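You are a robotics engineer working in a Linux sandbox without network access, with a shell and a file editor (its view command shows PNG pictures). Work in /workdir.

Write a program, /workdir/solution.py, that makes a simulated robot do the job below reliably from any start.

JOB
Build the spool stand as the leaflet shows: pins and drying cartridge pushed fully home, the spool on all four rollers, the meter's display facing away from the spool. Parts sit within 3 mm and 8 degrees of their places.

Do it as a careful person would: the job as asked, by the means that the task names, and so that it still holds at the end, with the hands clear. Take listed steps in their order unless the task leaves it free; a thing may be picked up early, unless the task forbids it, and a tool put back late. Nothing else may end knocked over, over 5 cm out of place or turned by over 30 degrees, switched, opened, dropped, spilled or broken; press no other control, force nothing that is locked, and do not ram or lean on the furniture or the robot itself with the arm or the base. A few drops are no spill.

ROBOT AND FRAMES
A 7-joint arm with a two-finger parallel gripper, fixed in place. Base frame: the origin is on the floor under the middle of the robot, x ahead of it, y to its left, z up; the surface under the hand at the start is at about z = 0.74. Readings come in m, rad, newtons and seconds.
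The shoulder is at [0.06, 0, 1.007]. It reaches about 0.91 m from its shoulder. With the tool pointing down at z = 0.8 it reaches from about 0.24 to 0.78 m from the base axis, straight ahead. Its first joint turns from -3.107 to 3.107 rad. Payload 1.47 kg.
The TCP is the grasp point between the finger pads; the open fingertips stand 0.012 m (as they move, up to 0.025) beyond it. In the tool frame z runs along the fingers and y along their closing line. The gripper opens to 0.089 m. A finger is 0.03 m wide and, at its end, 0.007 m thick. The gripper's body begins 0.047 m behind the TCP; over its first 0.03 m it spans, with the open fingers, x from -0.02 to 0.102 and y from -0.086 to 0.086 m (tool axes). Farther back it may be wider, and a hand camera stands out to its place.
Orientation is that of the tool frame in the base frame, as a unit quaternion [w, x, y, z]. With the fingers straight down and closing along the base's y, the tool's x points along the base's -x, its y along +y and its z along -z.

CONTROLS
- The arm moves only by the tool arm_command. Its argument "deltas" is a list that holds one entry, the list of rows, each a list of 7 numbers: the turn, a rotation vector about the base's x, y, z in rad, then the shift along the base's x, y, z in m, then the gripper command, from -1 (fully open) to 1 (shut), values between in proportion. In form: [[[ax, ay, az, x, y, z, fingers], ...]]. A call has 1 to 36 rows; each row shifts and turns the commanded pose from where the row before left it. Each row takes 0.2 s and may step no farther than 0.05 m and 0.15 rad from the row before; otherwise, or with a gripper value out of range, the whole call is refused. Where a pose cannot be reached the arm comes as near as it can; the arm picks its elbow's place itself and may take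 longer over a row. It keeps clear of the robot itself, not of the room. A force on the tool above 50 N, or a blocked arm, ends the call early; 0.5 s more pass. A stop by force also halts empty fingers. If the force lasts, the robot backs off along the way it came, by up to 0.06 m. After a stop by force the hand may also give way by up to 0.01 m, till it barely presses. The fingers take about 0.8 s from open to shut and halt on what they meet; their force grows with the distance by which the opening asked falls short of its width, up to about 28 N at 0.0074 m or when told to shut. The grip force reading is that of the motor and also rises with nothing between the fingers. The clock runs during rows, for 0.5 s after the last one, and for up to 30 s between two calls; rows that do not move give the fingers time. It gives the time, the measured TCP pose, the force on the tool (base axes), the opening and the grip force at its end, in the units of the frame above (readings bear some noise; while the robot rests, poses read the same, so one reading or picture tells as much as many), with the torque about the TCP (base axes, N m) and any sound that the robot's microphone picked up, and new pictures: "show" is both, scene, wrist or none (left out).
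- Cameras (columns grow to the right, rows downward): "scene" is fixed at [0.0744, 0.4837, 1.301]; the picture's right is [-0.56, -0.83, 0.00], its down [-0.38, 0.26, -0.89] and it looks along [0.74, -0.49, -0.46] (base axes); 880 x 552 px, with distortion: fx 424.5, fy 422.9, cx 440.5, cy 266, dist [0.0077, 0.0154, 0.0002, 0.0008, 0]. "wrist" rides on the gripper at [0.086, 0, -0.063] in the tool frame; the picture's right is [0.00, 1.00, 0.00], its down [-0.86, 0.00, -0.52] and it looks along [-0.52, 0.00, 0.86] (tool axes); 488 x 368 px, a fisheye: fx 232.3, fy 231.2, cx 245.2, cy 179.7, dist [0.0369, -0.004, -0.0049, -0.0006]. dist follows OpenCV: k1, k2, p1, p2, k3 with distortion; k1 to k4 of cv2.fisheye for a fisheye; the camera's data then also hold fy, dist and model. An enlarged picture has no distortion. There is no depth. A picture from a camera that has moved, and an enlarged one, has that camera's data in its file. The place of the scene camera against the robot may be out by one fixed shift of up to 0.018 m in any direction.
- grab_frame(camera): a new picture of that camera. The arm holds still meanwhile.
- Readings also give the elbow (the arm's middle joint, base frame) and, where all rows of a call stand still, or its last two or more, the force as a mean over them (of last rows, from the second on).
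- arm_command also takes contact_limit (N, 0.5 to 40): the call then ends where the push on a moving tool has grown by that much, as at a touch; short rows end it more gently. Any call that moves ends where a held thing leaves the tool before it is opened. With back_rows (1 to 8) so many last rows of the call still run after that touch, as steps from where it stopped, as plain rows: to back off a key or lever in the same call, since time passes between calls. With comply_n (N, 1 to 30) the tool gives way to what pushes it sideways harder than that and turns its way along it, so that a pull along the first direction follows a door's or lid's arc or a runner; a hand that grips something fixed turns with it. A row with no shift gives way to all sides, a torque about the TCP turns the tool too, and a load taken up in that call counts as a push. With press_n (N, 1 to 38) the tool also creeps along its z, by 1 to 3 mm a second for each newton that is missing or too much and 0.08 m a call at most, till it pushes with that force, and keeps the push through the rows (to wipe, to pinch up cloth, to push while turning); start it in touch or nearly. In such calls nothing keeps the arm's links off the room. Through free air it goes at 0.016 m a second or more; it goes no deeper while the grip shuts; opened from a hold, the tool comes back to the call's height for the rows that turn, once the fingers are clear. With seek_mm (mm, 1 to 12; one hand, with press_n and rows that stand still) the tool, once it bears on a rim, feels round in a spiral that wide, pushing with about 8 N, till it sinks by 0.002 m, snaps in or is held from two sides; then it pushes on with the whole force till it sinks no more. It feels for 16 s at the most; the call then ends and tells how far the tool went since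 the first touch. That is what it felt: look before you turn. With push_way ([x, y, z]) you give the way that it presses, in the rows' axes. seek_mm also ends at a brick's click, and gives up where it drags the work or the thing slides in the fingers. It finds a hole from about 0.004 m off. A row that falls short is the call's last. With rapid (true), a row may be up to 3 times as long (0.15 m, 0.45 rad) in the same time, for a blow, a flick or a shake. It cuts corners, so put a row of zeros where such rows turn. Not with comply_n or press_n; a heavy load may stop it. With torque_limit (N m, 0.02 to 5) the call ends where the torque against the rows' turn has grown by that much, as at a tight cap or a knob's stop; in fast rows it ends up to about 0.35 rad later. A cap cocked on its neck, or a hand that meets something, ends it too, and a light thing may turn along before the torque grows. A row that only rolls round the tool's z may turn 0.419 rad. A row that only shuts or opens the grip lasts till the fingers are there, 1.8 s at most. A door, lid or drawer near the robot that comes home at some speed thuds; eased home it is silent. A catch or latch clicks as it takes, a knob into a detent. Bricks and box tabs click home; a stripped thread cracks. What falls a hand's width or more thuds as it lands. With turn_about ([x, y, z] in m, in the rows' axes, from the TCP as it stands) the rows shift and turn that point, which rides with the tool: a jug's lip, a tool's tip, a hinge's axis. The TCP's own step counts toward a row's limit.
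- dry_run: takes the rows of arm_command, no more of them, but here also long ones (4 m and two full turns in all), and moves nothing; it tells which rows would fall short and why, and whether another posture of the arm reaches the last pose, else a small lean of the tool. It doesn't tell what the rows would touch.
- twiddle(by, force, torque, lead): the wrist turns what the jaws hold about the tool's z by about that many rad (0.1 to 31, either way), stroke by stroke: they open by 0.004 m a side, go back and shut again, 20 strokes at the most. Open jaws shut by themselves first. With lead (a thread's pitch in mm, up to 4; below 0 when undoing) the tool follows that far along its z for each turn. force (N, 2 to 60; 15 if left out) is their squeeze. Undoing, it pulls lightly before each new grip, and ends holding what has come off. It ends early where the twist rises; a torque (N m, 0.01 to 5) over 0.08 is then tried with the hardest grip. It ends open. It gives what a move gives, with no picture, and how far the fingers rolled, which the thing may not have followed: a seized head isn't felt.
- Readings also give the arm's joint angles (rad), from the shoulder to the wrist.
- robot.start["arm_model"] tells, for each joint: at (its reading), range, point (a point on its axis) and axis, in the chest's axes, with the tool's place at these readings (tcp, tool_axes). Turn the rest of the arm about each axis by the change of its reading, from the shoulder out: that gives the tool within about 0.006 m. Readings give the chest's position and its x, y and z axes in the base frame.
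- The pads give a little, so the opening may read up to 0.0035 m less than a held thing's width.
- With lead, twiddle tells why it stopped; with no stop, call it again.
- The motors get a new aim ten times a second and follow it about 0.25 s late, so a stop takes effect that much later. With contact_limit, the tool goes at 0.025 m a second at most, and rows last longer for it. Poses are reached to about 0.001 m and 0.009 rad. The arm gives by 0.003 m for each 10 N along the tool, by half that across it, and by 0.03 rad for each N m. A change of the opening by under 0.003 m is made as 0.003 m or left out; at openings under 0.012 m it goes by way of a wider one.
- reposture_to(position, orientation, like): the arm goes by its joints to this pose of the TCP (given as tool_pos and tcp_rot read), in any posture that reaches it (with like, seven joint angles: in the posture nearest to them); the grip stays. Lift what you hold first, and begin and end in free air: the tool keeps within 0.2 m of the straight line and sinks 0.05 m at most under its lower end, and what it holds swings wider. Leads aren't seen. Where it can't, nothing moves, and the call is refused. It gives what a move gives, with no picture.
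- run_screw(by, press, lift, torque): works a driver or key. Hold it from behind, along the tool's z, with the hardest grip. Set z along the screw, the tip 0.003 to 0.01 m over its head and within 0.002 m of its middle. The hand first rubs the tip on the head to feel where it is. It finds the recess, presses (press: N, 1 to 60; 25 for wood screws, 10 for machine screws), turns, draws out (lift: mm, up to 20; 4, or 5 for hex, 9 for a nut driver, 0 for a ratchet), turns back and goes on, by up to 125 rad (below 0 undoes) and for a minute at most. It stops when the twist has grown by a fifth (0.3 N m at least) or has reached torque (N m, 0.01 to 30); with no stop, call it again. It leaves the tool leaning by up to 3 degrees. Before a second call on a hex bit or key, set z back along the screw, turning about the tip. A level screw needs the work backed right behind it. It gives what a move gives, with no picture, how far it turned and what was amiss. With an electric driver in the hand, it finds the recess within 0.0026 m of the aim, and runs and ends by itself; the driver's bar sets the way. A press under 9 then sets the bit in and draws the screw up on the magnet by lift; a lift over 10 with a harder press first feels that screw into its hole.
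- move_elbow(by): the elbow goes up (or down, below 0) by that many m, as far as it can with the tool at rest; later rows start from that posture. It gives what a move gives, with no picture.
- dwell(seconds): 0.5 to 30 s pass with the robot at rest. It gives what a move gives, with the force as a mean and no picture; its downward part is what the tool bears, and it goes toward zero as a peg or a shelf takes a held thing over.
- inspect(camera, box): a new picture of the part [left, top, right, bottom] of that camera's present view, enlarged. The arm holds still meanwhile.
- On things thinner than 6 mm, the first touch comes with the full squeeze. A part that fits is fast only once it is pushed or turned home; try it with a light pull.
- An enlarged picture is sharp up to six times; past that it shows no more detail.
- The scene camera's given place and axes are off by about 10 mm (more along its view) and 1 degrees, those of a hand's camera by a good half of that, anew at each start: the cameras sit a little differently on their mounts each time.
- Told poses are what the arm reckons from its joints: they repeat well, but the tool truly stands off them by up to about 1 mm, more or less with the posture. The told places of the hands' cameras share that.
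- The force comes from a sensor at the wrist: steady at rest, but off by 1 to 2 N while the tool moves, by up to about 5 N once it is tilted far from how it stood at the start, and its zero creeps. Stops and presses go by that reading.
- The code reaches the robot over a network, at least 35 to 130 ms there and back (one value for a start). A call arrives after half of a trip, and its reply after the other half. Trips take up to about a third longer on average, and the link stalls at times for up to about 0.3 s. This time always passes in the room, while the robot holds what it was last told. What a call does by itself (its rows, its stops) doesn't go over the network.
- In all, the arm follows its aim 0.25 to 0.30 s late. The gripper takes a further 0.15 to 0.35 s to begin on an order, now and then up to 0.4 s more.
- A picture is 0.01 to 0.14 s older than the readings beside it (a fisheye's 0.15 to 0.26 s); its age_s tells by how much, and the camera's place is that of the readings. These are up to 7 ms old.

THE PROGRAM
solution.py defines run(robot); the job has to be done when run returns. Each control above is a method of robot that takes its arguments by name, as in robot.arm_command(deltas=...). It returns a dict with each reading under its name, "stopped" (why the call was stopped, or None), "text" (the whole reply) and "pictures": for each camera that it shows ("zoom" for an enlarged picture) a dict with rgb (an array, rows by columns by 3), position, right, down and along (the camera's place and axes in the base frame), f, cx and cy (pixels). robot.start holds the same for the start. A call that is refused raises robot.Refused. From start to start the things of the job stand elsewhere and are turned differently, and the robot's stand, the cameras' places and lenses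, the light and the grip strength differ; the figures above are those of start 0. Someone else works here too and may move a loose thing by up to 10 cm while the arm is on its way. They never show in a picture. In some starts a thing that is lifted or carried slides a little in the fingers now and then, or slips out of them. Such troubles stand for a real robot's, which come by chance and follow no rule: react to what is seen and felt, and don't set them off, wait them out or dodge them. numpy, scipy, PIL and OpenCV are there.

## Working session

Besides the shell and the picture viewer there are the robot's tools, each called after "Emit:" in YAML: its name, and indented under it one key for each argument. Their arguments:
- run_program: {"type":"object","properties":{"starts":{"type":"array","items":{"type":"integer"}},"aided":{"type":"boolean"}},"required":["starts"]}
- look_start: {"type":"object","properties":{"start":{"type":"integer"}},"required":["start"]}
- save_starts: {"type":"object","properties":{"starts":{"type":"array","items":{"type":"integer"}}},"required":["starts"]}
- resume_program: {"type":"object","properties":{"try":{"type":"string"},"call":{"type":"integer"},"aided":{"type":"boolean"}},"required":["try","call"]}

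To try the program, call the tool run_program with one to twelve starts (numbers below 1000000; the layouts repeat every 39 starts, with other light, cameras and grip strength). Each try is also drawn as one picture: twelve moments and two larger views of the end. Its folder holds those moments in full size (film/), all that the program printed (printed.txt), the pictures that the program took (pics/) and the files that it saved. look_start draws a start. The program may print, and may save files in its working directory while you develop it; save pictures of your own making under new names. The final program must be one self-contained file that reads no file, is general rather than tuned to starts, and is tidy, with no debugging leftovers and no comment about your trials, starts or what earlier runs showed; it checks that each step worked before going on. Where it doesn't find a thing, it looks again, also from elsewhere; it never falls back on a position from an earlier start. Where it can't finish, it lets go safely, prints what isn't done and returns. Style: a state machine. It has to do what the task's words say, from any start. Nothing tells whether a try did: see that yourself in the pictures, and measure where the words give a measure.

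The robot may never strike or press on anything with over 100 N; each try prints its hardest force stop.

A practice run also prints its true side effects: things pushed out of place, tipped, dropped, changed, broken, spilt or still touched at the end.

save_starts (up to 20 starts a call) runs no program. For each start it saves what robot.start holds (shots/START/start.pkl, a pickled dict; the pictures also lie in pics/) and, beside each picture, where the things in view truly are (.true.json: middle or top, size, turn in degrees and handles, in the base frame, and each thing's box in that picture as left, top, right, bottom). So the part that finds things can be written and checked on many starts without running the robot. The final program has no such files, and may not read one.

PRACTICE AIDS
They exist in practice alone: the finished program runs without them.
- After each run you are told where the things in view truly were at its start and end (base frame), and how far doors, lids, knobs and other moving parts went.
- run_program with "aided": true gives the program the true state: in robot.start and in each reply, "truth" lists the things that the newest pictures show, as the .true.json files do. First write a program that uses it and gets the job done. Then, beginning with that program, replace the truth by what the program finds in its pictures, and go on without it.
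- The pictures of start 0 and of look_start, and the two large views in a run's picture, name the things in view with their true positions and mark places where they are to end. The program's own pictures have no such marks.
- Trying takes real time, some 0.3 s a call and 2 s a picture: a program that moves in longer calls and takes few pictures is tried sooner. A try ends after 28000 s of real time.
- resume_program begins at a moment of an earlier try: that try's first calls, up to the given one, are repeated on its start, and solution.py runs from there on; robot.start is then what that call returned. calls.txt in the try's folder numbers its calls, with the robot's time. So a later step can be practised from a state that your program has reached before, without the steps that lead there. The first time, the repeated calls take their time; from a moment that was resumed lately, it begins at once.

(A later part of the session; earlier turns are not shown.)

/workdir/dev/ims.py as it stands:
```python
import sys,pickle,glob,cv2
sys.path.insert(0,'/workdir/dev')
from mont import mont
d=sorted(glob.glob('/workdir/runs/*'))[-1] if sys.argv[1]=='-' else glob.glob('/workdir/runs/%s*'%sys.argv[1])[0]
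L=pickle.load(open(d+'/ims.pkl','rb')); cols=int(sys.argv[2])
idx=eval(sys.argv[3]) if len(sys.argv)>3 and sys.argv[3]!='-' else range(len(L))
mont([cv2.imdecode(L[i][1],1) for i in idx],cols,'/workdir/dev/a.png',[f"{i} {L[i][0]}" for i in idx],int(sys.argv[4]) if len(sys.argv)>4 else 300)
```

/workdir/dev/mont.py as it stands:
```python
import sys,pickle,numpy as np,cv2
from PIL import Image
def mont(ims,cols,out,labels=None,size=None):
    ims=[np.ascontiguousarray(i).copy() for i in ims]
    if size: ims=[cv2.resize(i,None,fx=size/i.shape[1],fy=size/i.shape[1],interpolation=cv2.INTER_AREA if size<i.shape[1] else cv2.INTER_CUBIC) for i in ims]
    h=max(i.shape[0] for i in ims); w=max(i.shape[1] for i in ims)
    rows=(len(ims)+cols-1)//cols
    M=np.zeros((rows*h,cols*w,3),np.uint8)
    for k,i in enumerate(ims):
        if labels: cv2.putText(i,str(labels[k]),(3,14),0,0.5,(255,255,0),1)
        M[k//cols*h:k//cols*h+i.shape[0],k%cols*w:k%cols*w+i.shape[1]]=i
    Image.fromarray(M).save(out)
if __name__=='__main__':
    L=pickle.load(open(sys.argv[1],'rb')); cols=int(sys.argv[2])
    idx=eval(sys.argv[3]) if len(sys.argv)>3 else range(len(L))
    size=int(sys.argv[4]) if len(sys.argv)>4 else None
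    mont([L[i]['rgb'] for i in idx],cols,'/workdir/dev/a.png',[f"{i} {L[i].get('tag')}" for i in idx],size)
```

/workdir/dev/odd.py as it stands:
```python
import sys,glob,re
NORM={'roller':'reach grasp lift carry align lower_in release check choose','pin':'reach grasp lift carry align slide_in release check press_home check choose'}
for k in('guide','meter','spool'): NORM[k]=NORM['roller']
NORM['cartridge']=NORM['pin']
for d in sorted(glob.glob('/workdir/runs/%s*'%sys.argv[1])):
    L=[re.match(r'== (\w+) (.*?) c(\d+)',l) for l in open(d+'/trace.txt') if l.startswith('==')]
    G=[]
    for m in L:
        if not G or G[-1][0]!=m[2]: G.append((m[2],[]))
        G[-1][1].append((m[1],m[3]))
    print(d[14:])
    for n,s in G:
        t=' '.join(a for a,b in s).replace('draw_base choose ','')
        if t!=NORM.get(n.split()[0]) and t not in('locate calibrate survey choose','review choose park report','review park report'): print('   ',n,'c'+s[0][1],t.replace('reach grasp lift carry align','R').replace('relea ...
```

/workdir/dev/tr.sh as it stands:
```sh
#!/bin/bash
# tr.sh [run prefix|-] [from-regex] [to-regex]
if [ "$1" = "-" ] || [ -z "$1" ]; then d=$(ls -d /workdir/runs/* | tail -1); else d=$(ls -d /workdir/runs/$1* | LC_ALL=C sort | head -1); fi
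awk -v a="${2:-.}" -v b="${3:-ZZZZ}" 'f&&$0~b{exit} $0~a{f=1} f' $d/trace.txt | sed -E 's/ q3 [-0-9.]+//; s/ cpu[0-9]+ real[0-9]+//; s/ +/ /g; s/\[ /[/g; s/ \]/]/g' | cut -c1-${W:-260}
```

Emit:
run_program:
  starts: [417,418,419,420,421,422,423,424,425,426,427,428]

```text
start 417: the program ran to its end; ended at 873 s after 414 calls; force stops 0; side effects: none; picture: runs/049_start417/film.png
truly, at the start (base frame, m): roller stand base middle [0.419, 0.467, 0.766], turned -107.0 degrees; orange roller middle [0.137, 0.519, 0.764], turned 16.0 degrees; yellow axle pin middle [0.118, 0.585, 0.764], turned 106.0 degrees; orange roller middle [0.191, 0.535, 0.764], turned 16.0 degrees; yellow axle pin middle [0.172, 0.601, 0.764], turned 106.0 degrees; orange roller middle [0.433, 0.233, 0.764], turned 49.0 degrees; yellow axle pin middle [0.485, 0.187, 0.764], turned 139.0 degrees; orange roller middle [0.47, 0.275, 0.764], turned 49.0 degrees; yellow axle pin middle [0.522, 0.229, 0.764], turned 139.0 degrees; small red spool middle [0.317, 0.644, 0.828], turned -51.0 degrees; white drying cartridge middle [0.613, 0.342, 0.776], turned 104.0 degrees; green filament guide middle [0.645, 0.179, 0.782], turned -57.0 degrees; damp meter middle [0.362, 0.314, 0.756], turned 41.0 degrees; roller holder middle [0.482, 0.227, 0.751], turned -41.0 degrees; cartridge rest middle [0.611, 0.346, 0.748], turned -76.0 degrees; roller holder middle [0.153, 0.565, 0.751], turned -74.0 degrees
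truly, at the end (base frame, m): roller stand base middle [0.422, 0.466, 0.766], turned -106.0 degrees; orange roller middle [0.49, 0.468, 0.783], turned -19.0 degrees; yellow axle pin middle [0.477, 0.422, 0.784], turned 164.0 degrees; orange roller middle [0.413, 0.49, 0.783], turned 169.0 degrees; yellow axle pin middle [0.415, 0.496, 0.784], turned -16.0 degrees; orange roller middle [0.479, 0.428, 0.783], turned -16.0 degrees; yellow axle pin middle [0.492, 0.474, 0.784], turned 165.0 degrees; orange roller middle [0.402, 0.45, 0.783], turned 166.0 degrees; yellow axle pin middle [0.4, 0.444, 0.784], turned 164.0 degrees; small red spool middle [0.446, 0.46, 0.855], turned 164.0 degrees; white drying cartridge middle [0.443, 0.449, 0.854], turned -48.0 degrees; green filament guide middle [0.356, 0.516, 0.789], turned 74.0 degrees; damp meter middle [0.34, 0.46, 0.768], turned -106.0 degrees; cartridge rest middle [0.612, 0.346, 0.748], turned -76.0 degrees; roller holder middle [0.482, 0.227, 0.751], turned -41.0 degrees; leaflet middle [0.591, 0.673, 0.873], turned -45.0 degrees
base yaw -106
The spool stand is built.

start 418: the program ran to its end; ended at 863 s after 428 calls; force stops 0; side effects: none; picture: runs/049_start418/film.png
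truly, at the start (base frame, m): roller stand base middle [0.408, 0.57, 0.766], turned -145.0 degrees; orange roller middle [0.141, 0.498, 0.764], turned 25.0 degrees; yellow axle pin middle [0.112, 0.56, 0.764], turned 115.0 degrees; orange roller middle [0.191, 0.521, 0.764], turned 25.0 degrees; yellow axle pin middle [0.162, 0.584, 0.764], turned 115.0 degrees; orange roller middle [0.302, 0.411, 0.764], turned 18.0 degrees; yellow axle pin middle [0.324, 0.346, 0.764], turned 109.0 degrees; orange roller middle [0.355, 0.429, 0.764], turned 18.0 degrees; yellow axle pin middle [0.377, 0.364, 0.764], turned 109.0 degrees; small red spool middle [0.239, 0.714, 0.828], turned -68.0 degrees; white drying cartridge middle [0.506, 0.425, 0.776], turned 113.0 degrees; green filament guide middle [0.48, 0.25, 0.782], turned -64.0 degrees; damp meter middle [0.358, 0.243, 0.756], turned 38.0 degrees; roller holder middle [0.341, 0.382, 0.751], turned -71.0 degrees; guide holder middle [0.453, 0.236, 0.746], turned -64.0 degrees; cartridge rest middle [0.504, 0.429, 0.748], turned -67.0 degrees
truly, at the end (base frame, m): roller stand base middle [0.409, 0.541, 0.766], turned -146.0 degrees; orange roller middle [0.429, 0.476, 0.783], turned 125.0 degrees; yellow axle pin middle [0.424, 0.472, 0.784], turned 125.0 degrees; orange roller middle [0.383, 0.542, 0.783], turned 124.0 degrees; yellow axle pin middle [0.378, 0.538, 0.784], turned 124.0 degrees; orange roller middle [0.418, 0.566, 0.783], turned 124.0 degrees; small red spool middle [0.423, 0.521, 0.855], turned -56.0 degrees; white drying cartridge middle [0.414, 0.514, 0.855], turned -56.0 degrees; green filament guide middle [0.391, 0.622, 0.789], turned 34.0 degrees; damp meter middle [0.343, 0.589, 0.768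], turned -146.0 degrees; roller holder middle [0.342, 0.382, 0.751], turned -71.0 degrees; cartridge rest middle [0.504, 0.429, 0.748], turned -67.0 degrees; roller holder middle [0.15, 0.546, 0.751], turned -65.0 degrees; spool chock middle [0.239, 0.714, 0.756], turned -65.0 degrees; leaflet middle [0.527, 0.767, 0.873], turned -40.0 degrees; guide holder middle [0.453, 0.236, 0.746], turned -64.0 degrees
The cartridge slipped out of the fingers.
base yaw -146
The spool stand is built.

start 419: the program ran to its end; ended at 746 s after 389 calls; force stops 0; side effects: none; picture: runs/049_start419/film.png
truly, at the start (base frame, m): roller stand base middle [0.235, 0.392, 0.766], turned -120.0 degrees; orange roller middle [0.091, 0.516, 0.764], turned 28.0 degrees; yellow axle pin middle [0.059, 0.577, 0.764], turned 118.0 degrees; orange roller middle [0.14, 0.542, 0.764], turned 28.0 degrees; yellow axle pin middle [0.109, 0.603, 0.764], turned 118.0 degrees; orange roller middle [0.358, 0.282, 0.764], turned 44.0 degrees; yellow axle pin middle [0.406, 0.233, 0.764], turned 135.0 degrees; orange roller middle [0.397, 0.322, 0.764], turned 44.0 degrees; yellow axle pin middle [0.446, 0.272, 0.764], turned 135.0 degrees; small red spool middle [0.298, 0.696, 0.828], turned -64.0 degrees; white drying cartridge middle [0.551, 0.36, 0.776], turned 126.0 degrees; green filament guide middle [0.554, 0.199, 0.782], turned -11.0 degrees; damp meter middle [0.411, 0.552, 0.756], turned 17.0 degrees; roller holder middle [0.097, 0.564, 0.751], turned -62.0 degrees
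truly, at the end (base frame, m): roller stand base middle [0.234, 0.393, 0.766], turned -120.0 degrees; orange roller middle [0.21, 0.383, 0.783], turned 151.0 degrees; yellow axle pin middle [0.304, 0.384, 0.784], turned -30.0 degrees; orange roller middle [0.23, 0.418, 0.783], turned 151.0 degrees; yellow axle pin middle [0.234, 0.423, 0.784], turned -30.0 degrees; orange roller middle [0.301, 0.378, 0.783], turned 150.0 degrees; yellow axle pin middle [0.207, 0.377, 0.784], turned -30.0 degrees; orange roller middle [0.28, 0.343, 0.783], turned -30.0 degrees; yellow axle pin middle [0.277, 0.337, 0.784], turned -30.0 degrees; small red spool middle [0.256, 0.381, 0.855], turned -29.0 degrees; white drying cartridge middle [0.25, 0.371, 0.855], turned -29.0 degrees; green filament guide middle [0.181, 0.457, 0.789], turned 60.0 degrees; damp meter middle [0.153, 0.407, 0.768], turned -120.0 degrees; roller holder middle [0.097, 0.564, 0.751], turned -62.0 degrees; roller holder middle [0.405, 0.274, 0.751], turned -46.0 degrees
base yaw -120
The spool stand is built.

start 420: the program ran to its end; ended at 751 s after 379 calls; force stops 0; side effects: none; picture: runs/049_start420/film.png
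truly, at the start (base frame, m): roller stand base middle [0.325, 0.384, 0.766], turned -147.0 degrees; orange roller middle [0.177, 0.476, 0.764], turned 35.0 degrees; yellow axle pin middle [0.138, 0.533, 0.764], turned 124.0 degrees; orange roller middle [0.223, 0.508, 0.764], turned 35.0 degrees; yellow axle pin middle [0.184, 0.565, 0.764], turned 124.0 degrees; orange roller middle [0.468, 0.26, 0.764], turned 52.0 degrees; yellow axle pin middle [0.523, 0.218, 0.764], turned 142.0 degrees; orange roller middle [0.503, 0.304, 0.764], turned 52.0 degrees; yellow axle pin middle [0.557, 0.262, 0.764], turned 142.0 degrees; small red spool middle [0.312, 0.659, 0.828], turned -49.0 degrees; white drying cartridge middle [0.582, 0.435, 0.776], turned 136.0 degrees; green filament guide middle [0.647, 0.2, 0.782], turned -45.0 degrees; damp meter middle [0.644, 0.33, 0.756], turned 9.0 degrees; roller holder middle [0.517, 0.258, 0.751], turned -38.0 degrees; guide holder middle [0.626, 0.179, 0.746], turned -45.0 degrees; cartridge rest middle [0.579, 0.439, 0.748], turned -44.0 degrees
truly, at the end (base frame, m): roller stand base middle [0.323, 0.385, 0.766], turned -146.0 degrees; orange roller middle [0.298, 0.386, 0.783], turned 122.0 degrees; yellow axle pin middle [0.292, 0.382, 0.784], turned 124.0 degrees; orange roller middle [0.332, 0.409, 0.783], turned 124.0 degrees; orange roller middle [0.376, 0.342, 0.783], turned 123.0 degrees; yellow axle pin middle [0.382, 0.345, 0.784], turned 124.0 degrees; orange roller middle [0.342, 0.319, 0.783], turned 84.0 degrees; yellow axle pin middle [0.336, 0.315, 0.784], turned -56.0 degrees; small red spool middle [0.337, 0.364, 0.855], turned -57.0 degrees; white drying cartridge middle [0.327, 0.358, 0.854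], turned -64.0 degrees; green filament guide middle [0.306, 0.466, 0.789], turned 33.0 degrees; damp meter middle [0.257, 0.433, 0.768], turned -147.0 degrees; roller holder middle [0.177, 0.525, 0.751], turned -56.0 degrees; roller holder middle [0.517, 0.257, 0.751], turned -38.0 degrees; spool chock middle [0.312, 0.659, 0.756], turned -47.0 degrees
base yaw -147
The spool stand is built.

start 421: the program ran to its end; ended at 758 s after 388 calls; force stops 0; side effects: none; picture: runs/049_start421/film.png
truly, at the start (base frame, m): roller stand base middle [0.436, -0.04, 0.766], turned -36.0 degrees; orange roller middle [0.368, 0.161, 0.764], turned 25.0 degrees; yellow axle pin middle [0.339, 0.224, 0.764], turned 115.0 degrees; orange roller middle [0.419, 0.185, 0.764], turned 25.0 degrees; yellow axle pin middle [0.39, 0.247, 0.764], turned 115.0 degrees; orange roller middle [0.353, -0.244, 0.764], turned 3.0 degrees; yellow axle pin middle [0.357, -0.313, 0.764], turned 93.0 degrees; orange roller middle [0.409, -0.241, 0.764], turned 3.0 degrees; yellow axle pin middle [0.413, -0.309, 0.764], turned 93.0 degrees; small red spool middle [0.565, 0.196, 0.828], turned -84.0 degrees; white drying cartridge middle [0.592, -0.286, 0.776], turned 55.0 degrees; green filament guide middle [0.528, -0.441, 0.782], turned -73.0 degrees; damp meter middle [0.526, -0.32, 0.756], turned 95.0 degrees; roller holder middle [0.377, 0.209, 0.751], turned -65.0 degrees; spool chock middle [0.565, 0.196, 0.756], turned -82.0 degrees
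truly, at the end (base frame, m): roller stand base middle [0.435, -0.039, 0.766], turned -37.0 degrees; orange roller middle [0.459, 0.026, 0.783], turned -127.0 degrees; yellow axle pin middle [0.405, -0.034, 0.784], turned -127.0 degrees; yellow axle pin middle [0.453, 0.03, 0.784], turned 53.0 degrees; orange roller middle [0.442, -0.063, 0.783], turned 60.0 degrees; yellow axle pin middle [0.496, -0.003, 0.784], turned -128.0 degrees; orange roller middle [0.41, -0.038, 0.783], turned -131.0 degrees; yellow axle pin middle [0.448, -0.067, 0.784], turned -132.0 degrees; small red spool middle [0.45, -0.018, 0.855], turned 47.0 degrees; white drying cartridge middle [0.459, -0.025, 0.853], turned -119.0 degrees; green filament guide middle [0.365, -0.082, 0.789], turned -37.0 degrees; damp meter middle [0.411, -0.117, 0.768], turned -37.0 degrees; roller holder middle [0.383, -0.282, 0.751], turned -87.0 degrees; roller holder middle [0.377, 0.209, 0.751], turned -65.0 degrees; cartridge rest middle [0.595, -0.282, 0.748], turned -125.0 degrees
base yaw -37
The spool stand is built.

start 422: the program ran to its end; ended at 716 s after 377 calls; force stops 0; side effects: none; picture: runs/049_start422/film.png
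truly, at the start (base frame, m): roller stand base middle [0.342, 0.512, 0.766], turned -53.0 degrees; orange roller middle [0.121, 0.557, 0.764], turned 46.0 degrees; yellow axle pin middle [0.072, 0.605, 0.764], turned 135.0 degrees; orange roller middle [0.161, 0.597, 0.764], turned 46.0 degrees; yellow axle pin middle [0.111, 0.645, 0.764], turned 135.0 degrees; orange roller middle [0.442, 0.374, 0.764], turned 16.0 degrees; yellow axle pin middle [0.461, 0.308, 0.764], turned 106.0 degrees; orange roller middle [0.496, 0.39, 0.764], turned 16.0 degrees; yellow axle pin middle [0.515, 0.323, 0.764], turned 106.0 degrees; small red spool middle [0.31, 0.769, 0.828], turned -46.0 degrees; white drying cartridge middle [0.607, 0.47, 0.776], turned 111.0 degrees; green filament guide middle [0.558, 0.217, 0.782], turned -17.0 degrees; damp meter middle [0.256, 0.398, 0.756], turned -22.0 degrees; roller holder middle [0.112, 0.605, 0.751], turned -45.0 degrees
truly, at the end (base frame, m): roller stand base middle [0.341, 0.511, 0.766], turned -53.0 degrees; orange roller middle [0.405, 0.535, 0.783], turned 38.0 degrees; yellow axle pin middle [0.409, 0.529, 0.784], turned 37.0 degrees; orange roller middle [0.316, 0.519, 0.783], turned 37.0 degrees; yellow axle pin middle [0.313, 0.524, 0.784], turned 37.0 degrees; orange roller middle [0.341, 0.486, 0.783], turned 38.0 degrees; yellow axle pin middle [0.345, 0.481, 0.784], turned 37.0 degrees; orange roller middle [0.38, 0.567, 0.783], turned 37.0 degrees; yellow axle pin middle [0.377, 0.572, 0.784], turned -143.0 degrees; small red spool middle [0.361, 0.527, 0.855], turned -143.0 degrees; white drying cartridge middle [0.368, 0.517, 0.854], turned -138.0 degrees; green filament guide middle [0.262, 0.489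, 0.789], turned 127.0 degrees; damp meter middle [0.297, 0.442, 0.768], turned -53.0 degrees; spool chock middle [0.31, 0.769, 0.756], turned -44.0 degrees; roller holder middle [0.112, 0.604, 0.751], turned -44.0 degrees; roller holder middle [0.48, 0.343, 0.751], turned -74.0 degrees
base yaw -53
The spool stand is built.

start 423: the program ran to its end; ended at 1247 s after 565 calls; force stops 0; side effects: none; picture: runs/049_start423/film.png
truly, at the start (base frame, m): roller stand base middle [0.498, 0.512, 0.766], turned -160.0 degrees; orange roller middle [0.236, 0.541, 0.764], turned 68.0 degrees; yellow axle pin middle [0.172, 0.568, 0.764], turned 158.0 degrees; orange roller middle [0.257, 0.593, 0.764], turned 68.0 degrees; yellow axle pin middle [0.193, 0.619, 0.764], turned 158.0 degrees; orange roller middle [0.539, 0.28, 0.764], turned 35.0 degrees; yellow axle pin middle [0.579, 0.223, 0.764], turned 125.0 degrees; orange roller middle [0.585, 0.312, 0.764], turned 35.0 degrees; yellow axle pin middle [0.625, 0.255, 0.764], turned 125.0 degrees; small red spool middle [0.336, 0.693, 0.828], turned -31.0 degrees; white drying cartridge middle [0.697, 0.405, 0.776], turned 155.0 degrees; green filament guide middle [0.693, 0.154, 0.782], turned -45.0 degrees; damp meter middle [0.411, 0.331, 0.756], turned -61.0 degrees; roller holder middle [0.585, 0.263, 0.751], turned -55.0 degrees; guide holder middle [0.672, 0.133, 0.746], turned -45.0 degrees
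truly, at the end (base frame, m): roller stand base middle [0.477, 0.492, 0.766], turned -159.0 degrees; orange roller middle [0.452, 0.498, 0.783], turned 107.0 degrees; orange roller middle [0.481, 0.423, 0.783], turned -58.0 degrees; yellow axle pin middle [0.447, 0.496, 0.784], turned 111.0 degrees; yellow axle pin middle [0.475, 0.421, 0.784], turned -69.0 degrees; small red spool middle [0.484, 0.468, 0.855], turned -68.0 degrees; white drying cartridge middle [0.474, 0.463, 0.856], turned 111.0 degrees; green filament guide middle [0.478, 0.574, 0.789], turned 21.0 degrees; damp meter middle [0.423, 0.554, 0.768], turned -159.0 degrees; spool chock middle [0.336, 0.693, 0.756], turned -29.0 degrees; roller holder middle [0.209, 0.582, 0.751], turned -22.0 degrees; roller holder middle [0.585, 0.263, 0.751], turned -55.0 degrees; cartridge rest middle [0.693, 0.407, 0.748], turned -25.0 degrees; leaflet middle [0.753, 0.619, 0.873], turned -41.0 degrees
base yaw -159
The spool stand is built.

start 424: the program ran to its end; ended at 692 s after 374 calls; force stops 0; side effects: none; picture: runs/049_start424/film.png
truly, at the start (base frame, m): roller stand base middle [0.317, 0.333, 0.766], turned 116.0 degrees; orange roller middle [0.141, 0.418, 0.764], turned 66.0 degrees; yellow axle pin middle [0.078, 0.446, 0.764], turned 156.0 degrees; orange roller middle [0.164, 0.469, 0.764], turned 66.0 degrees; yellow axle pin middle [0.101, 0.497, 0.764], turned 156.0 degrees; orange roller middle [0.442, 0.168, 0.764], turned 73.0 degrees; yellow axle pin middle [0.508, 0.147, 0.764], turned 163.0 degrees; orange roller middle [0.459, 0.221, 0.764], turned 73.0 degrees; yellow axle pin middle [0.525, 0.201, 0.764], turned 163.0 degrees; small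 red spool middle [0.29, 0.57, 0.828], turned -29.0 degrees; white drying cartridge middle [0.556, 0.427, 0.776], turned 124.0 degrees; green filament guide middle [0.571, 0.05, 0.782], turned -50.0 degrees; damp meter middle [0.566, 0.299, 0.756], turned 20.0 degrees; roller holder middle [0.116, 0.46, 0.751], turned -24.0 degrees; spool chock middle [0.29, 0.57, 0.756], turned -27.0 degrees
truly, at the end (base frame, m): roller stand base middle [0.317, 0.332, 0.766], turned 116.0 degrees; orange roller middle [0.322, 0.356, 0.783], turned 29.0 degrees; orange roller middle [0.249, 0.321, 0.783], turned 6.0 degrees; yellow axle pin middle [0.318, 0.362, 0.784], turned 26.0 degrees; yellow axle pin middle [0.247, 0.327, 0.784], turned -152.0 degrees; orange roller middle [0.34, 0.32, 0.783], turned 26.0 degrees; small red spool middle [0.295, 0.32, 0.855], turned -168.0 degrees; white drying cartridge middle [0.29, 0.331, 0.853], turned 32.0 degrees; green filament guide middle [0.399, 0.339, 0.789], turned 117.0 degrees; damp meter middle [0.374, 0.391, 0.768], turned 116.0 degrees; spool chock middle [0.29, 0.57, 0.756], turned -27.0 degrees; roller holder middle [0.116, 0.46, 0.751], turned -24.0 degrees; cartridge rest middle [0.554, 0.431, 0.748], turned -56.0 degrees; roller holder middle [0.489, 0.183, 0.751], turned -17.0 degrees; leaflet middle [0.618, 0.649, 0.873], turned -49.0 degrees
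base yaw 116
The spool stand is built.

start 425: the program ran to its end; ended at 781 s after 387 calls; force stops 0; side effects: none; picture: runs/049_start425/film.png
truly, at the start (base frame, m): roller stand base middle [0.405, -0.065, 0.766], turned -21.0 degrees; orange roller middle [0.526, 0.177, 0.764], turned 28.0 degrees; yellow axle pin middle [0.494, 0.238, 0.764], turned 118.0 degrees; orange roller middle [0.576, 0.203, 0.764], turned 28.0 degrees; yellow axle pin middle [0.543, 0.264, 0.764], turned 118.0 degrees; orange roller middle [0.401, -0.234, 0.764], turned 2.0 degrees; yellow axle pin middle [0.404, -0.303, 0.764], turned 92.0 degrees; orange roller middle [0.457, -0.232, 0.764], turned 2.0 degrees; yellow axle pin middle [0.46, -0.301, 0.764], turned 92.0 degrees; small red spool middle [0.588, 0.065, 0.828], turned -96.0 degrees; white drying cartridge middle [0.643, -0.231, 0.776], turned 129.0 degrees; green filament guide middle [0.493, -0.399, 0.782], turned -88.0 degrees; damp meter middle [0.639, -0.37, 0.756], turned -67.0 degrees; spool chock middle [0.588, 0.065, 0.756], turned -94.0 degrees; roller holder middle [0.532, 0.225, 0.751], turned -62.0 degrees
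truly, at the end (base frame, m): roller stand base middle [0.398, -0.063, 0.766], turned -22.0 degrees; orange roller middle [0.403, 0.005, 0.783], turned -112.0 degrees; yellow axle pin middle [0.367, -0.067, 0.784], turned 68.0 degrees; orange roller middle [0.441, -0.01, 0.783], turned 67.0 degrees; yellow axle pin middle [0.398, 0.008, 0.784], turned 68.0 degrees; orange roller middle [0.373, -0.069, 0.783], turned -111.0 degrees; yellow axle pin middle [0.448, -0.013, 0.784], turned 68.0 degrees; small red spool middle [0.406, -0.039, 0.855], turned -49.0 degrees; white drying cartridge middle [0.416, -0.043, 0.855], turned -112.0 degrees; green filament guide middle [0.341, -0.123, 0.789], turned -21.0 degrees; damp meter middle [0.394, -0.145, 0.768], turned -22.0 degrees; spool chock middle [0.588, 0.065, 0.756], turned -94.0 degrees; roller holder middle [0.532, 0.225, 0.751], turned -62.0 degrees; roller holder middle [0.431, -0.273, 0.751], turned -88.0 degrees
base yaw -22
The spool stand is built.

start 426: the program ran to its end; ended at 1100 s after 513 calls; force stops 0; side effects: none; picture: runs/049_start426/film.png
truly, at the start (base frame, m): roller stand base middle [0.527, 0.385, 0.766], turned 139.0 degrees; orange roller middle [0.358, 0.497, 0.764], turned 80.0 degrees; yellow axle pin middle [0.29, 0.51, 0.764], turned 169.0 degrees; orange roller middle [0.368, 0.552, 0.764], turned 80.0 degrees; yellow axle pin middle [0.3, 0.565, 0.764], turned 169.0 degrees; orange roller middle [0.528, 0.21, 0.764], turned 47.0 degrees; yellow axle pin middle [0.579, 0.163, 0.764], turned 137.0 degrees; orange roller middle [0.566, 0.251, 0.764], turned 47.0 degrees; yellow axle pin middle [0.617, 0.204, 0.764], turned 137.0 degrees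; small red spool middle [0.505, 0.6, 0.828], turned -80.0 degrees; white drying cartridge middle [0.724, 0.421, 0.776], turned 146.0 degrees; green filament guide middle [0.708, 0.126, 0.782], turned -22.0 degrees; damp meter middle [0.636, 0.13, 0.756], turned -55.0 degrees; roller holder middle [0.324, 0.532, 0.751], turned -11.0 degrees; roller holder middle [0.577, 0.203, 0.751], turned -43.0 degrees; spool chock middle [0.505, 0.6, 0.756], turned -78.0 degrees
truly, at the end (base frame, m): roller stand base middle [0.527, 0.385, 0.766], turned 139.0 degrees; orange roller middle [0.522, 0.41, 0.783], turned 49.0 degrees; yellow axle pin middle [0.517, 0.414, 0.784], turned -131.0 degrees; orange roller middle [0.469, 0.349, 0.783], turned 49.0 degrees; yellow axle pin middle [0.464, 0.354, 0.784], turned -131.0 degrees; orange roller middle [0.5, 0.323, 0.783], turned 49.0 degrees; yellow axle pin middle [0.557, 0.379, 0.784], turned 49.0 degrees; orange roller middle [0.552, 0.384, 0.783], turned 49.0 degrees; yellow axle pin middle [0.505, 0.318, 0.784], turned 49.0 degrees; small red spool middle [0.505, 0.6, 0.828], turned -80.0 degrees; white drying cartridge middle [0.724, 0.421, 0.776], turned 146.0 degrees; green filament guide middle [0.792, 0.218, 0.746], turned -100.0 degrees; damp meter middle [0.636, 0.13, 0.756], turned -55.0 degrees; guide holder middle [0.697, 0.098, 0.746], turned -22.0 degrees; roller holder middle [0.577, 0.204, 0.751], turned -43.0 degrees; cartridge rest middle [0.72, 0.423, 0.748], turned -34.0 degrees
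The guide slipped out of the fingers.
base yaw 139
Not done: guide, meter, spool, cartridge.

start 427: the program ran to its end; ended at 846 s after 422 calls; force stops 0; side effects: none; picture: runs/049_start427/film.png
truly, at the start (base frame, m): roller stand base middle [0.529, 0.476, 0.766], turned -51.0 degrees; orange roller middle [0.269, 0.461, 0.764], turned 61.0 degrees; yellow axle pin middle [0.209, 0.495, 0.764], turned 150.0 degrees; orange roller middle [0.297, 0.509, 0.764], turned 61.0 degrees; yellow axle pin middle [0.237, 0.543, 0.764], turned 150.0 degrees; orange roller middle [0.49, 0.244, 0.764], turned 45.0 degrees; yellow axle pin middle [0.539, 0.195, 0.764], turned 135.0 degrees; orange roller middle [0.53, 0.284, 0.764], turned 45.0 degrees; yellow axle pin middle [0.579, 0.235, 0.764], turned 135.0 degrees; small red spool middle [0.394, 0.626, 0.828], turned -46.0 degrees; white drying cartridge middle [0.598, 0.348, 0.776], turned 160.0 degrees; green filament guide middle [0.675, 0.181, 0.782], turned -25.0 degrees; damp meter middle [0.81, 0.235, 0.756], turned -75.0 degrees; roller holder middle [0.248, 0.505, 0.751], turned -30.0 degrees; spool chock middle [0.394, 0.626, 0.756], turned -44.0 degrees; cartridge rest middle [0.594, 0.35, 0.748], turned -20.0 degrees
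truly, at the end (base frame, m): roller stand base middle [0.497, 0.448, 0.766], turned -51.0 degrees; orange roller middle [0.561, 0.473, 0.783], turned 40.0 degrees; yellow axle pin middle [0.531, 0.51, 0.784], turned 40.0 degrees; orange roller middle [0.473, 0.454, 0.783], turned 102.0 degrees; yellow axle pin middle [0.469, 0.459, 0.784], turned -141.0 degrees; orange roller middle [0.498, 0.423, 0.783], turned -147.0 degrees; yellow axle pin middle [0.565, 0.468, 0.784], turned -141.0 degrees; orange roller middle [0.535, 0.505, 0.783], turned 37.0 degrees; yellow axle pin middle [0.503, 0.417, 0.784], turned -141.0 degrees; small red spool middle [0.517, 0.464, 0.855], turned -142.0 degrees; white drying cartridge middle [0.524, 0.455, 0.853], turned -142.0 degrees; green filament guide middle [0.419, 0.423, 0.789], turned 129.0 degrees; damp meter middle [0.455, 0.378, 0.768], turned -51.0 degrees; spool chock middle [0.394, 0.626, 0.756], turned -44.0 degrees; cartridge rest middle [0.594, 0.35, 0.748], turned -21.0 degrees; roller holder middle [0.248, 0.504, 0.751], turned -29.0 degrees
base yaw -51
The spool stand is built.

start 428: the program ran to its end; ended at 726 s after 370 calls; force stops 0; side effects: none; picture: runs/049_start428/film.png
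truly, at the start (base frame, m): roller stand base middle [0.308, 0.39, 0.766], turned 161.0 degrees; orange roller middle [0.136, 0.442, 0.764], turned 55.0 degrees; yellow axle pin middle [0.08, 0.481, 0.764], turned 145.0 degrees; orange roller middle [0.169, 0.488, 0.764], turned 55.0 degrees; yellow axle pin middle [0.112, 0.527, 0.764], turned 145.0 degrees; orange roller middle [0.382, 0.193, 0.764], turned 67.0 degrees; yellow axle pin middle [0.446, 0.167, 0.764], turned 158.0 degrees; orange roller middle [0.404, 0.245, 0.764], turned 67.0 degrees; yellow axle pin middle [0.467, 0.219, 0.764], turned 158.0 degrees; small red spool middle [0.251, 0.601, 0.828], turned -47.0 degrees; white drying cartridge middle [0.482, 0.346, 0.776], turned 100.0 degrees; green filament guide middle [0.594, 0.162, 0.782], turned -34.0 degrees; damp meter middle [0.591, 0.419, 0.756], turned 69.0 degrees; roller holder middle [0.12, 0.488, 0.751], turned -35.0 degrees; spool chock middle [0.251, 0.601, 0.756], turned -44.0 degrees
truly, at the end (base frame, m): roller stand base middle [0.309, 0.389, 0.766], turned 160.0 degrees; orange roller middle [0.295, 0.41, 0.783], turned 69.0 degrees; yellow axle pin middle [0.262, 0.337, 0.784], turned -110.0 degrees; orange roller middle [0.268, 0.335, 0.783], turned -104.0 degrees; yellow axle pin middle [0.289, 0.412, 0.784], turned 70.0 degrees; orange roller middle [0.307, 0.321, 0.783], turned -108.0 degrees; yellow axle pin middle [0.34, 0.394, 0.784], turned 71.0 degrees; orange roller middle [0.334, 0.397, 0.783], turned 72.0 degrees; yellow axle pin middle [0.313, 0.319, 0.784], turned -110.0 degrees; small red spool middle [0.301, 0.366, 0.855], turned 71.0 degrees; white drying cartridge middle [0.29, 0.369, 0.853],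 turned 73.0 degrees; green filament guide middle [0.364, 0.452, 0.789], turned -20.0 degrees; damp meter middle [0.309, 0.471, 0.768], turned 160.0 degrees; roller holder middle [0.12, 0.488, 0.751], turned -35.0 degrees; spool chock middle [0.251, 0.601, 0.756], turned -44.0 degrees; cartridge rest middle [0.481, 0.35, 0.748], turned -80.0 degrees
base yaw 160
The spool stand is built.
```

```bash
cd /workdir; python3 dev/odd.py 049 | cut -c1-330; W=150 dev/tr.sh 049_start426 "== reach guide" "== give_up" | grep -v "^ c" | head -60
```

```text
049_start417
    roller 3 c100 reach grasp lift carry lost survey choose R lower_in C
049_start418
    roller 1 c60 draw_base survey choose R lower_in C
    cartridge c349 reach grasp lift carry lost survey choose R slide_in P
049_start419
049_start420
049_start421
    cartridge c339 R carry align slide_in P
049_start422
049_start423
    roller 1 c54 draw_base survey choose R lower_in C
    guide c282 R lower_in carry align carry align lower_in C
    cartridge c364 R slide_in release check press_home check press_home check survey survey survey choose check survey choose check press_home check choose
049_start424
049_start425
049_start426
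    guide c274 reach grasp lift carry lost survey choose survey choose survey choose survey choose survey choose survey choose survey choose survey choose survey choose survey give_up park report
049_start427
    roller 1 c59 draw_base survey choose R lower_in C
    meter c310 reach grasp lift carry set_down survey choose R lower_in C
049_start428
== reach guide c274
 #145 refit guide [708.2 125.2 781.5] [-0. 0. 157.1] d [0.2 -1.6 0. 0. -0. 17.5] m1.39 s0.85 c1.00 seen0.92 = 1.35
== grasp guide c277
== lift guide c279 held [0. -0. 37.2] [180. 0. 180.]
 #146 sight_held guide [708.5 125.6 801.1] [-0.5 0.2 157.3] d [0. -0.2 -0.1 13.8 -4.3 -0.4] m0.71 s0.60 c0.63 seen0.89 = 0.91
 #147 sight_held guide [708.4 125.5 801.6] [-0.8 -1.5 157.3] d [-0.1 -0.3 0.4 30.2 21.1 -1.] m1.04 s0.80 c0.80 seen0.83 = 1.20
 #148 sight_held guide [688.8 133.8 811.3] [-0.5 -53.3 157.] d [5.8 -2.8 -2.1 48.9 85.5 -11.7] m1.21 s0.76 c0.71 seen0.76 = 1.11
== carry guide c281 held [0. 0.3 36.8] [178.9 1.8 -180.]
 slip pic 149 None
 slip pic 150 None
 slip pic 151 None
 slip pic 152 None
== lost guide c286 held [0. 0.3 36.8] [178.9 1.8 -180.]
== survey guide c288
 #153 find_base base [529.8 388.4 740.3] [-0. 0. 138.4] d [1. 17. 0.3 -0. -0.2 -1.9] m1.27 s0.63 c0.90 seen1.00 = 1.08
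 leaflet [640. 640. 740.] [0. 0. -36.]
 #157 identify guide [790. 218.9 751.9] [-74.3 85.2 95.3] d [13.7 -1.3 1.7 79. -20.8 -69.3] m0.42 s0.57 c0.75 seen1.00 = 0.95
 settled False stored False others [(0.81, 6), (0.77, 41), (0.76, 41), (0.81, 6)]
 #158 identify guide [792.3 218.1 746.1] [90. 0. 79.9] d [3. -1.1 -0.5 -0.1 -0. -1.8] m1.55 s0.68 c0.83 seen1.00 = 1.09
 settled True stored False others [(1.11, 6), (0.99, 2), (0.84, 6), (0.86, 6)]
== choose guide c301
== draw_base guide c301
== choose guide c301
== survey guide c301
 #159 find_base base [525.9 384.3 739.9] [0. -0. 138.7] d [9.9 -1. -0.1 0. 0.4 4.] m1.21 s0.57 c0.90 seen0.93 = 1.02
 leaflet [630. 650. 740.] [0. 0. -38.]
 #168 identify guide [792.8 218.1 745.7] [94. 0.9 78.5] d [0.5 -0.3 -0.3 -0.8 71.1 45.] m0.71 s0.77 c0.84 seen1.00 = 1.19
 settled False stored False others [(1.06, 6), (0.99, 10), (1.03, 8), (0.92, 10)]
 #169 identify guide [792.5 218.1 745.4] [90. 0. 79.9] d [0.1 0.5 -0.2 -0. -0. -1.6] m1.60 s0.78 c0.87 seen1.00 = 1.21
 settled True stored False others [(0.88, 9), (0.87, 5), (0.83, 9), (0.42, 30)]
== choose guide c328
== draw_base guide c328
== choose guide c328
== survey guide c328
 #170 find_base base [524.8 383.1 739.3] [0. -0. 138.6] d [14. -3.9 -0.7 -0.1 0.6 2.2] m1.39 s0.64 c0.87 seen1.00 = 1.07
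 leaflet [640. 640. 740.] [0. 0. -38.]
 #181 identify guide [792.3 218.1 749.5] [-25.4 84.9 143.] d [-0.2 -0.2 -0.7 47.9 39.1 34.2] m0.46 s0.57 c0.73 seen1.00 = 0.93
 settled False stored False others [(0.79, 6), (0.76, 10), (0.74, 41), (0.72, 41)]
 #182 identify guide [792.4 218.1 745.1] [90. 0. 79.9] d [0.3 0.2 -0.5 -0. -0. -2.2] m1.62 s0.71 c0.87 seen1.00 = 1.14
 settled True stored False others [(1.18, 5), (1.02, 2), (0.91, 2), (0.78, 5)]
== choose guide c362
== draw_base guide c362
== choose guide c362
== survey guide c362
 #183 find_base base [530. 388.5 740.5] [-0. -0. 138.6] d [1. 16.6 0.5 0.2 -0.2 1.1] m1.27 s0.63 c0.90 seen1.00 = 1.08
 leaflet [640. 640. 740.] [0. 0. -38.]
 #187 identify guide [790.4 218.6 751.1] [-67.4 84. 101.9] d [0.4 0.3 0.9 96. -11. 26.4] m0.45 s0.57 c0.76 seen1.00 = 0.95
 settled False stored False others [(0.91, 3), (0.78, 6), (0.74, 41), (0.74, 41)]
 #188 identify guide [792.6 218. 746.3] [90. 0. 80.] d [3.3 -0.9 -0.5 -0. 0. -70.] m0.95 s0.66 c0.83 seen1.00 = 1.08
 settled True stored False others [(1.16, 6), (0.88, 6), (0.95, 2), (0.89, 2)]
== choose guide c377
== draw_base guide c377
== choose guide c377
== survey guide c377
 #189 find_base base [526.5 384.3 739.9] [0. -0. 138.7] d [10.5 -0.5 -0.1 0.1 0.3 3.] m1.20 s0.59 c0.90 seen0.91 = 1.04
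 leaflet [630. 650. 740.] [0. 0. -38.]
 #198 identify guide [792.9 218.5 746.] [90. 0. 79.9] d [0.1 0.3 0. -0. -0. -70.9] m0.93 s0.74 c0.80 seen1.00 = 1.14
 settled True stored False others [(1.2, 6), (0.98, 10), (1.03, 7), (0.91, 10)]
 #199 identify guide [792.7 218.1 745.2] [90. 0. 79.9] d [0.1 0.1 -0.2 -0. -0. -2.4] m1.62 s0.74 c0.88 seen1.00 = 1.18
 settled True stored False others [(1.19, 5), (0.97, 3), (0.86, 9), (0.82, 5)]
```

```bash
cd /workdir && W=170 dev/tr.sh 049_start426 "== lift guide" "== survey guide" | grep "^ c"; python3 dev/ims.py 049_start426 3 "[146,149,152,155,158,169]" 520
```

```text
 c280 t538 4 [708.4 126.1 838.4] e [0.2 1. -0.3] 8 F [-0.1, -0.1, -0.5] w12.1/16 q7 0.5 
 c282 t545 24 [721.5 268.4 829.6] e [-0.2 -0. 0.] 11 F [-0.1, -0.1, 0.3] w7.7/0 q7 0.9 STOP stopped in row 12: the held thing left the tool; the commanded pose is now the
 c287 t546 1 [721.6 268.5 829.4] e [-0.1 0.1 -0.2] 11 F [-0.1, 0.0, 0.2] w23.5/0 q7 0.9 
 c288 t548 2 [721.4 268.2 859.7] e [-0.3 -0.2 0.1] 11 F [-0.4, 0.0, -0.4] w23.5/0 q7 0.9 
```

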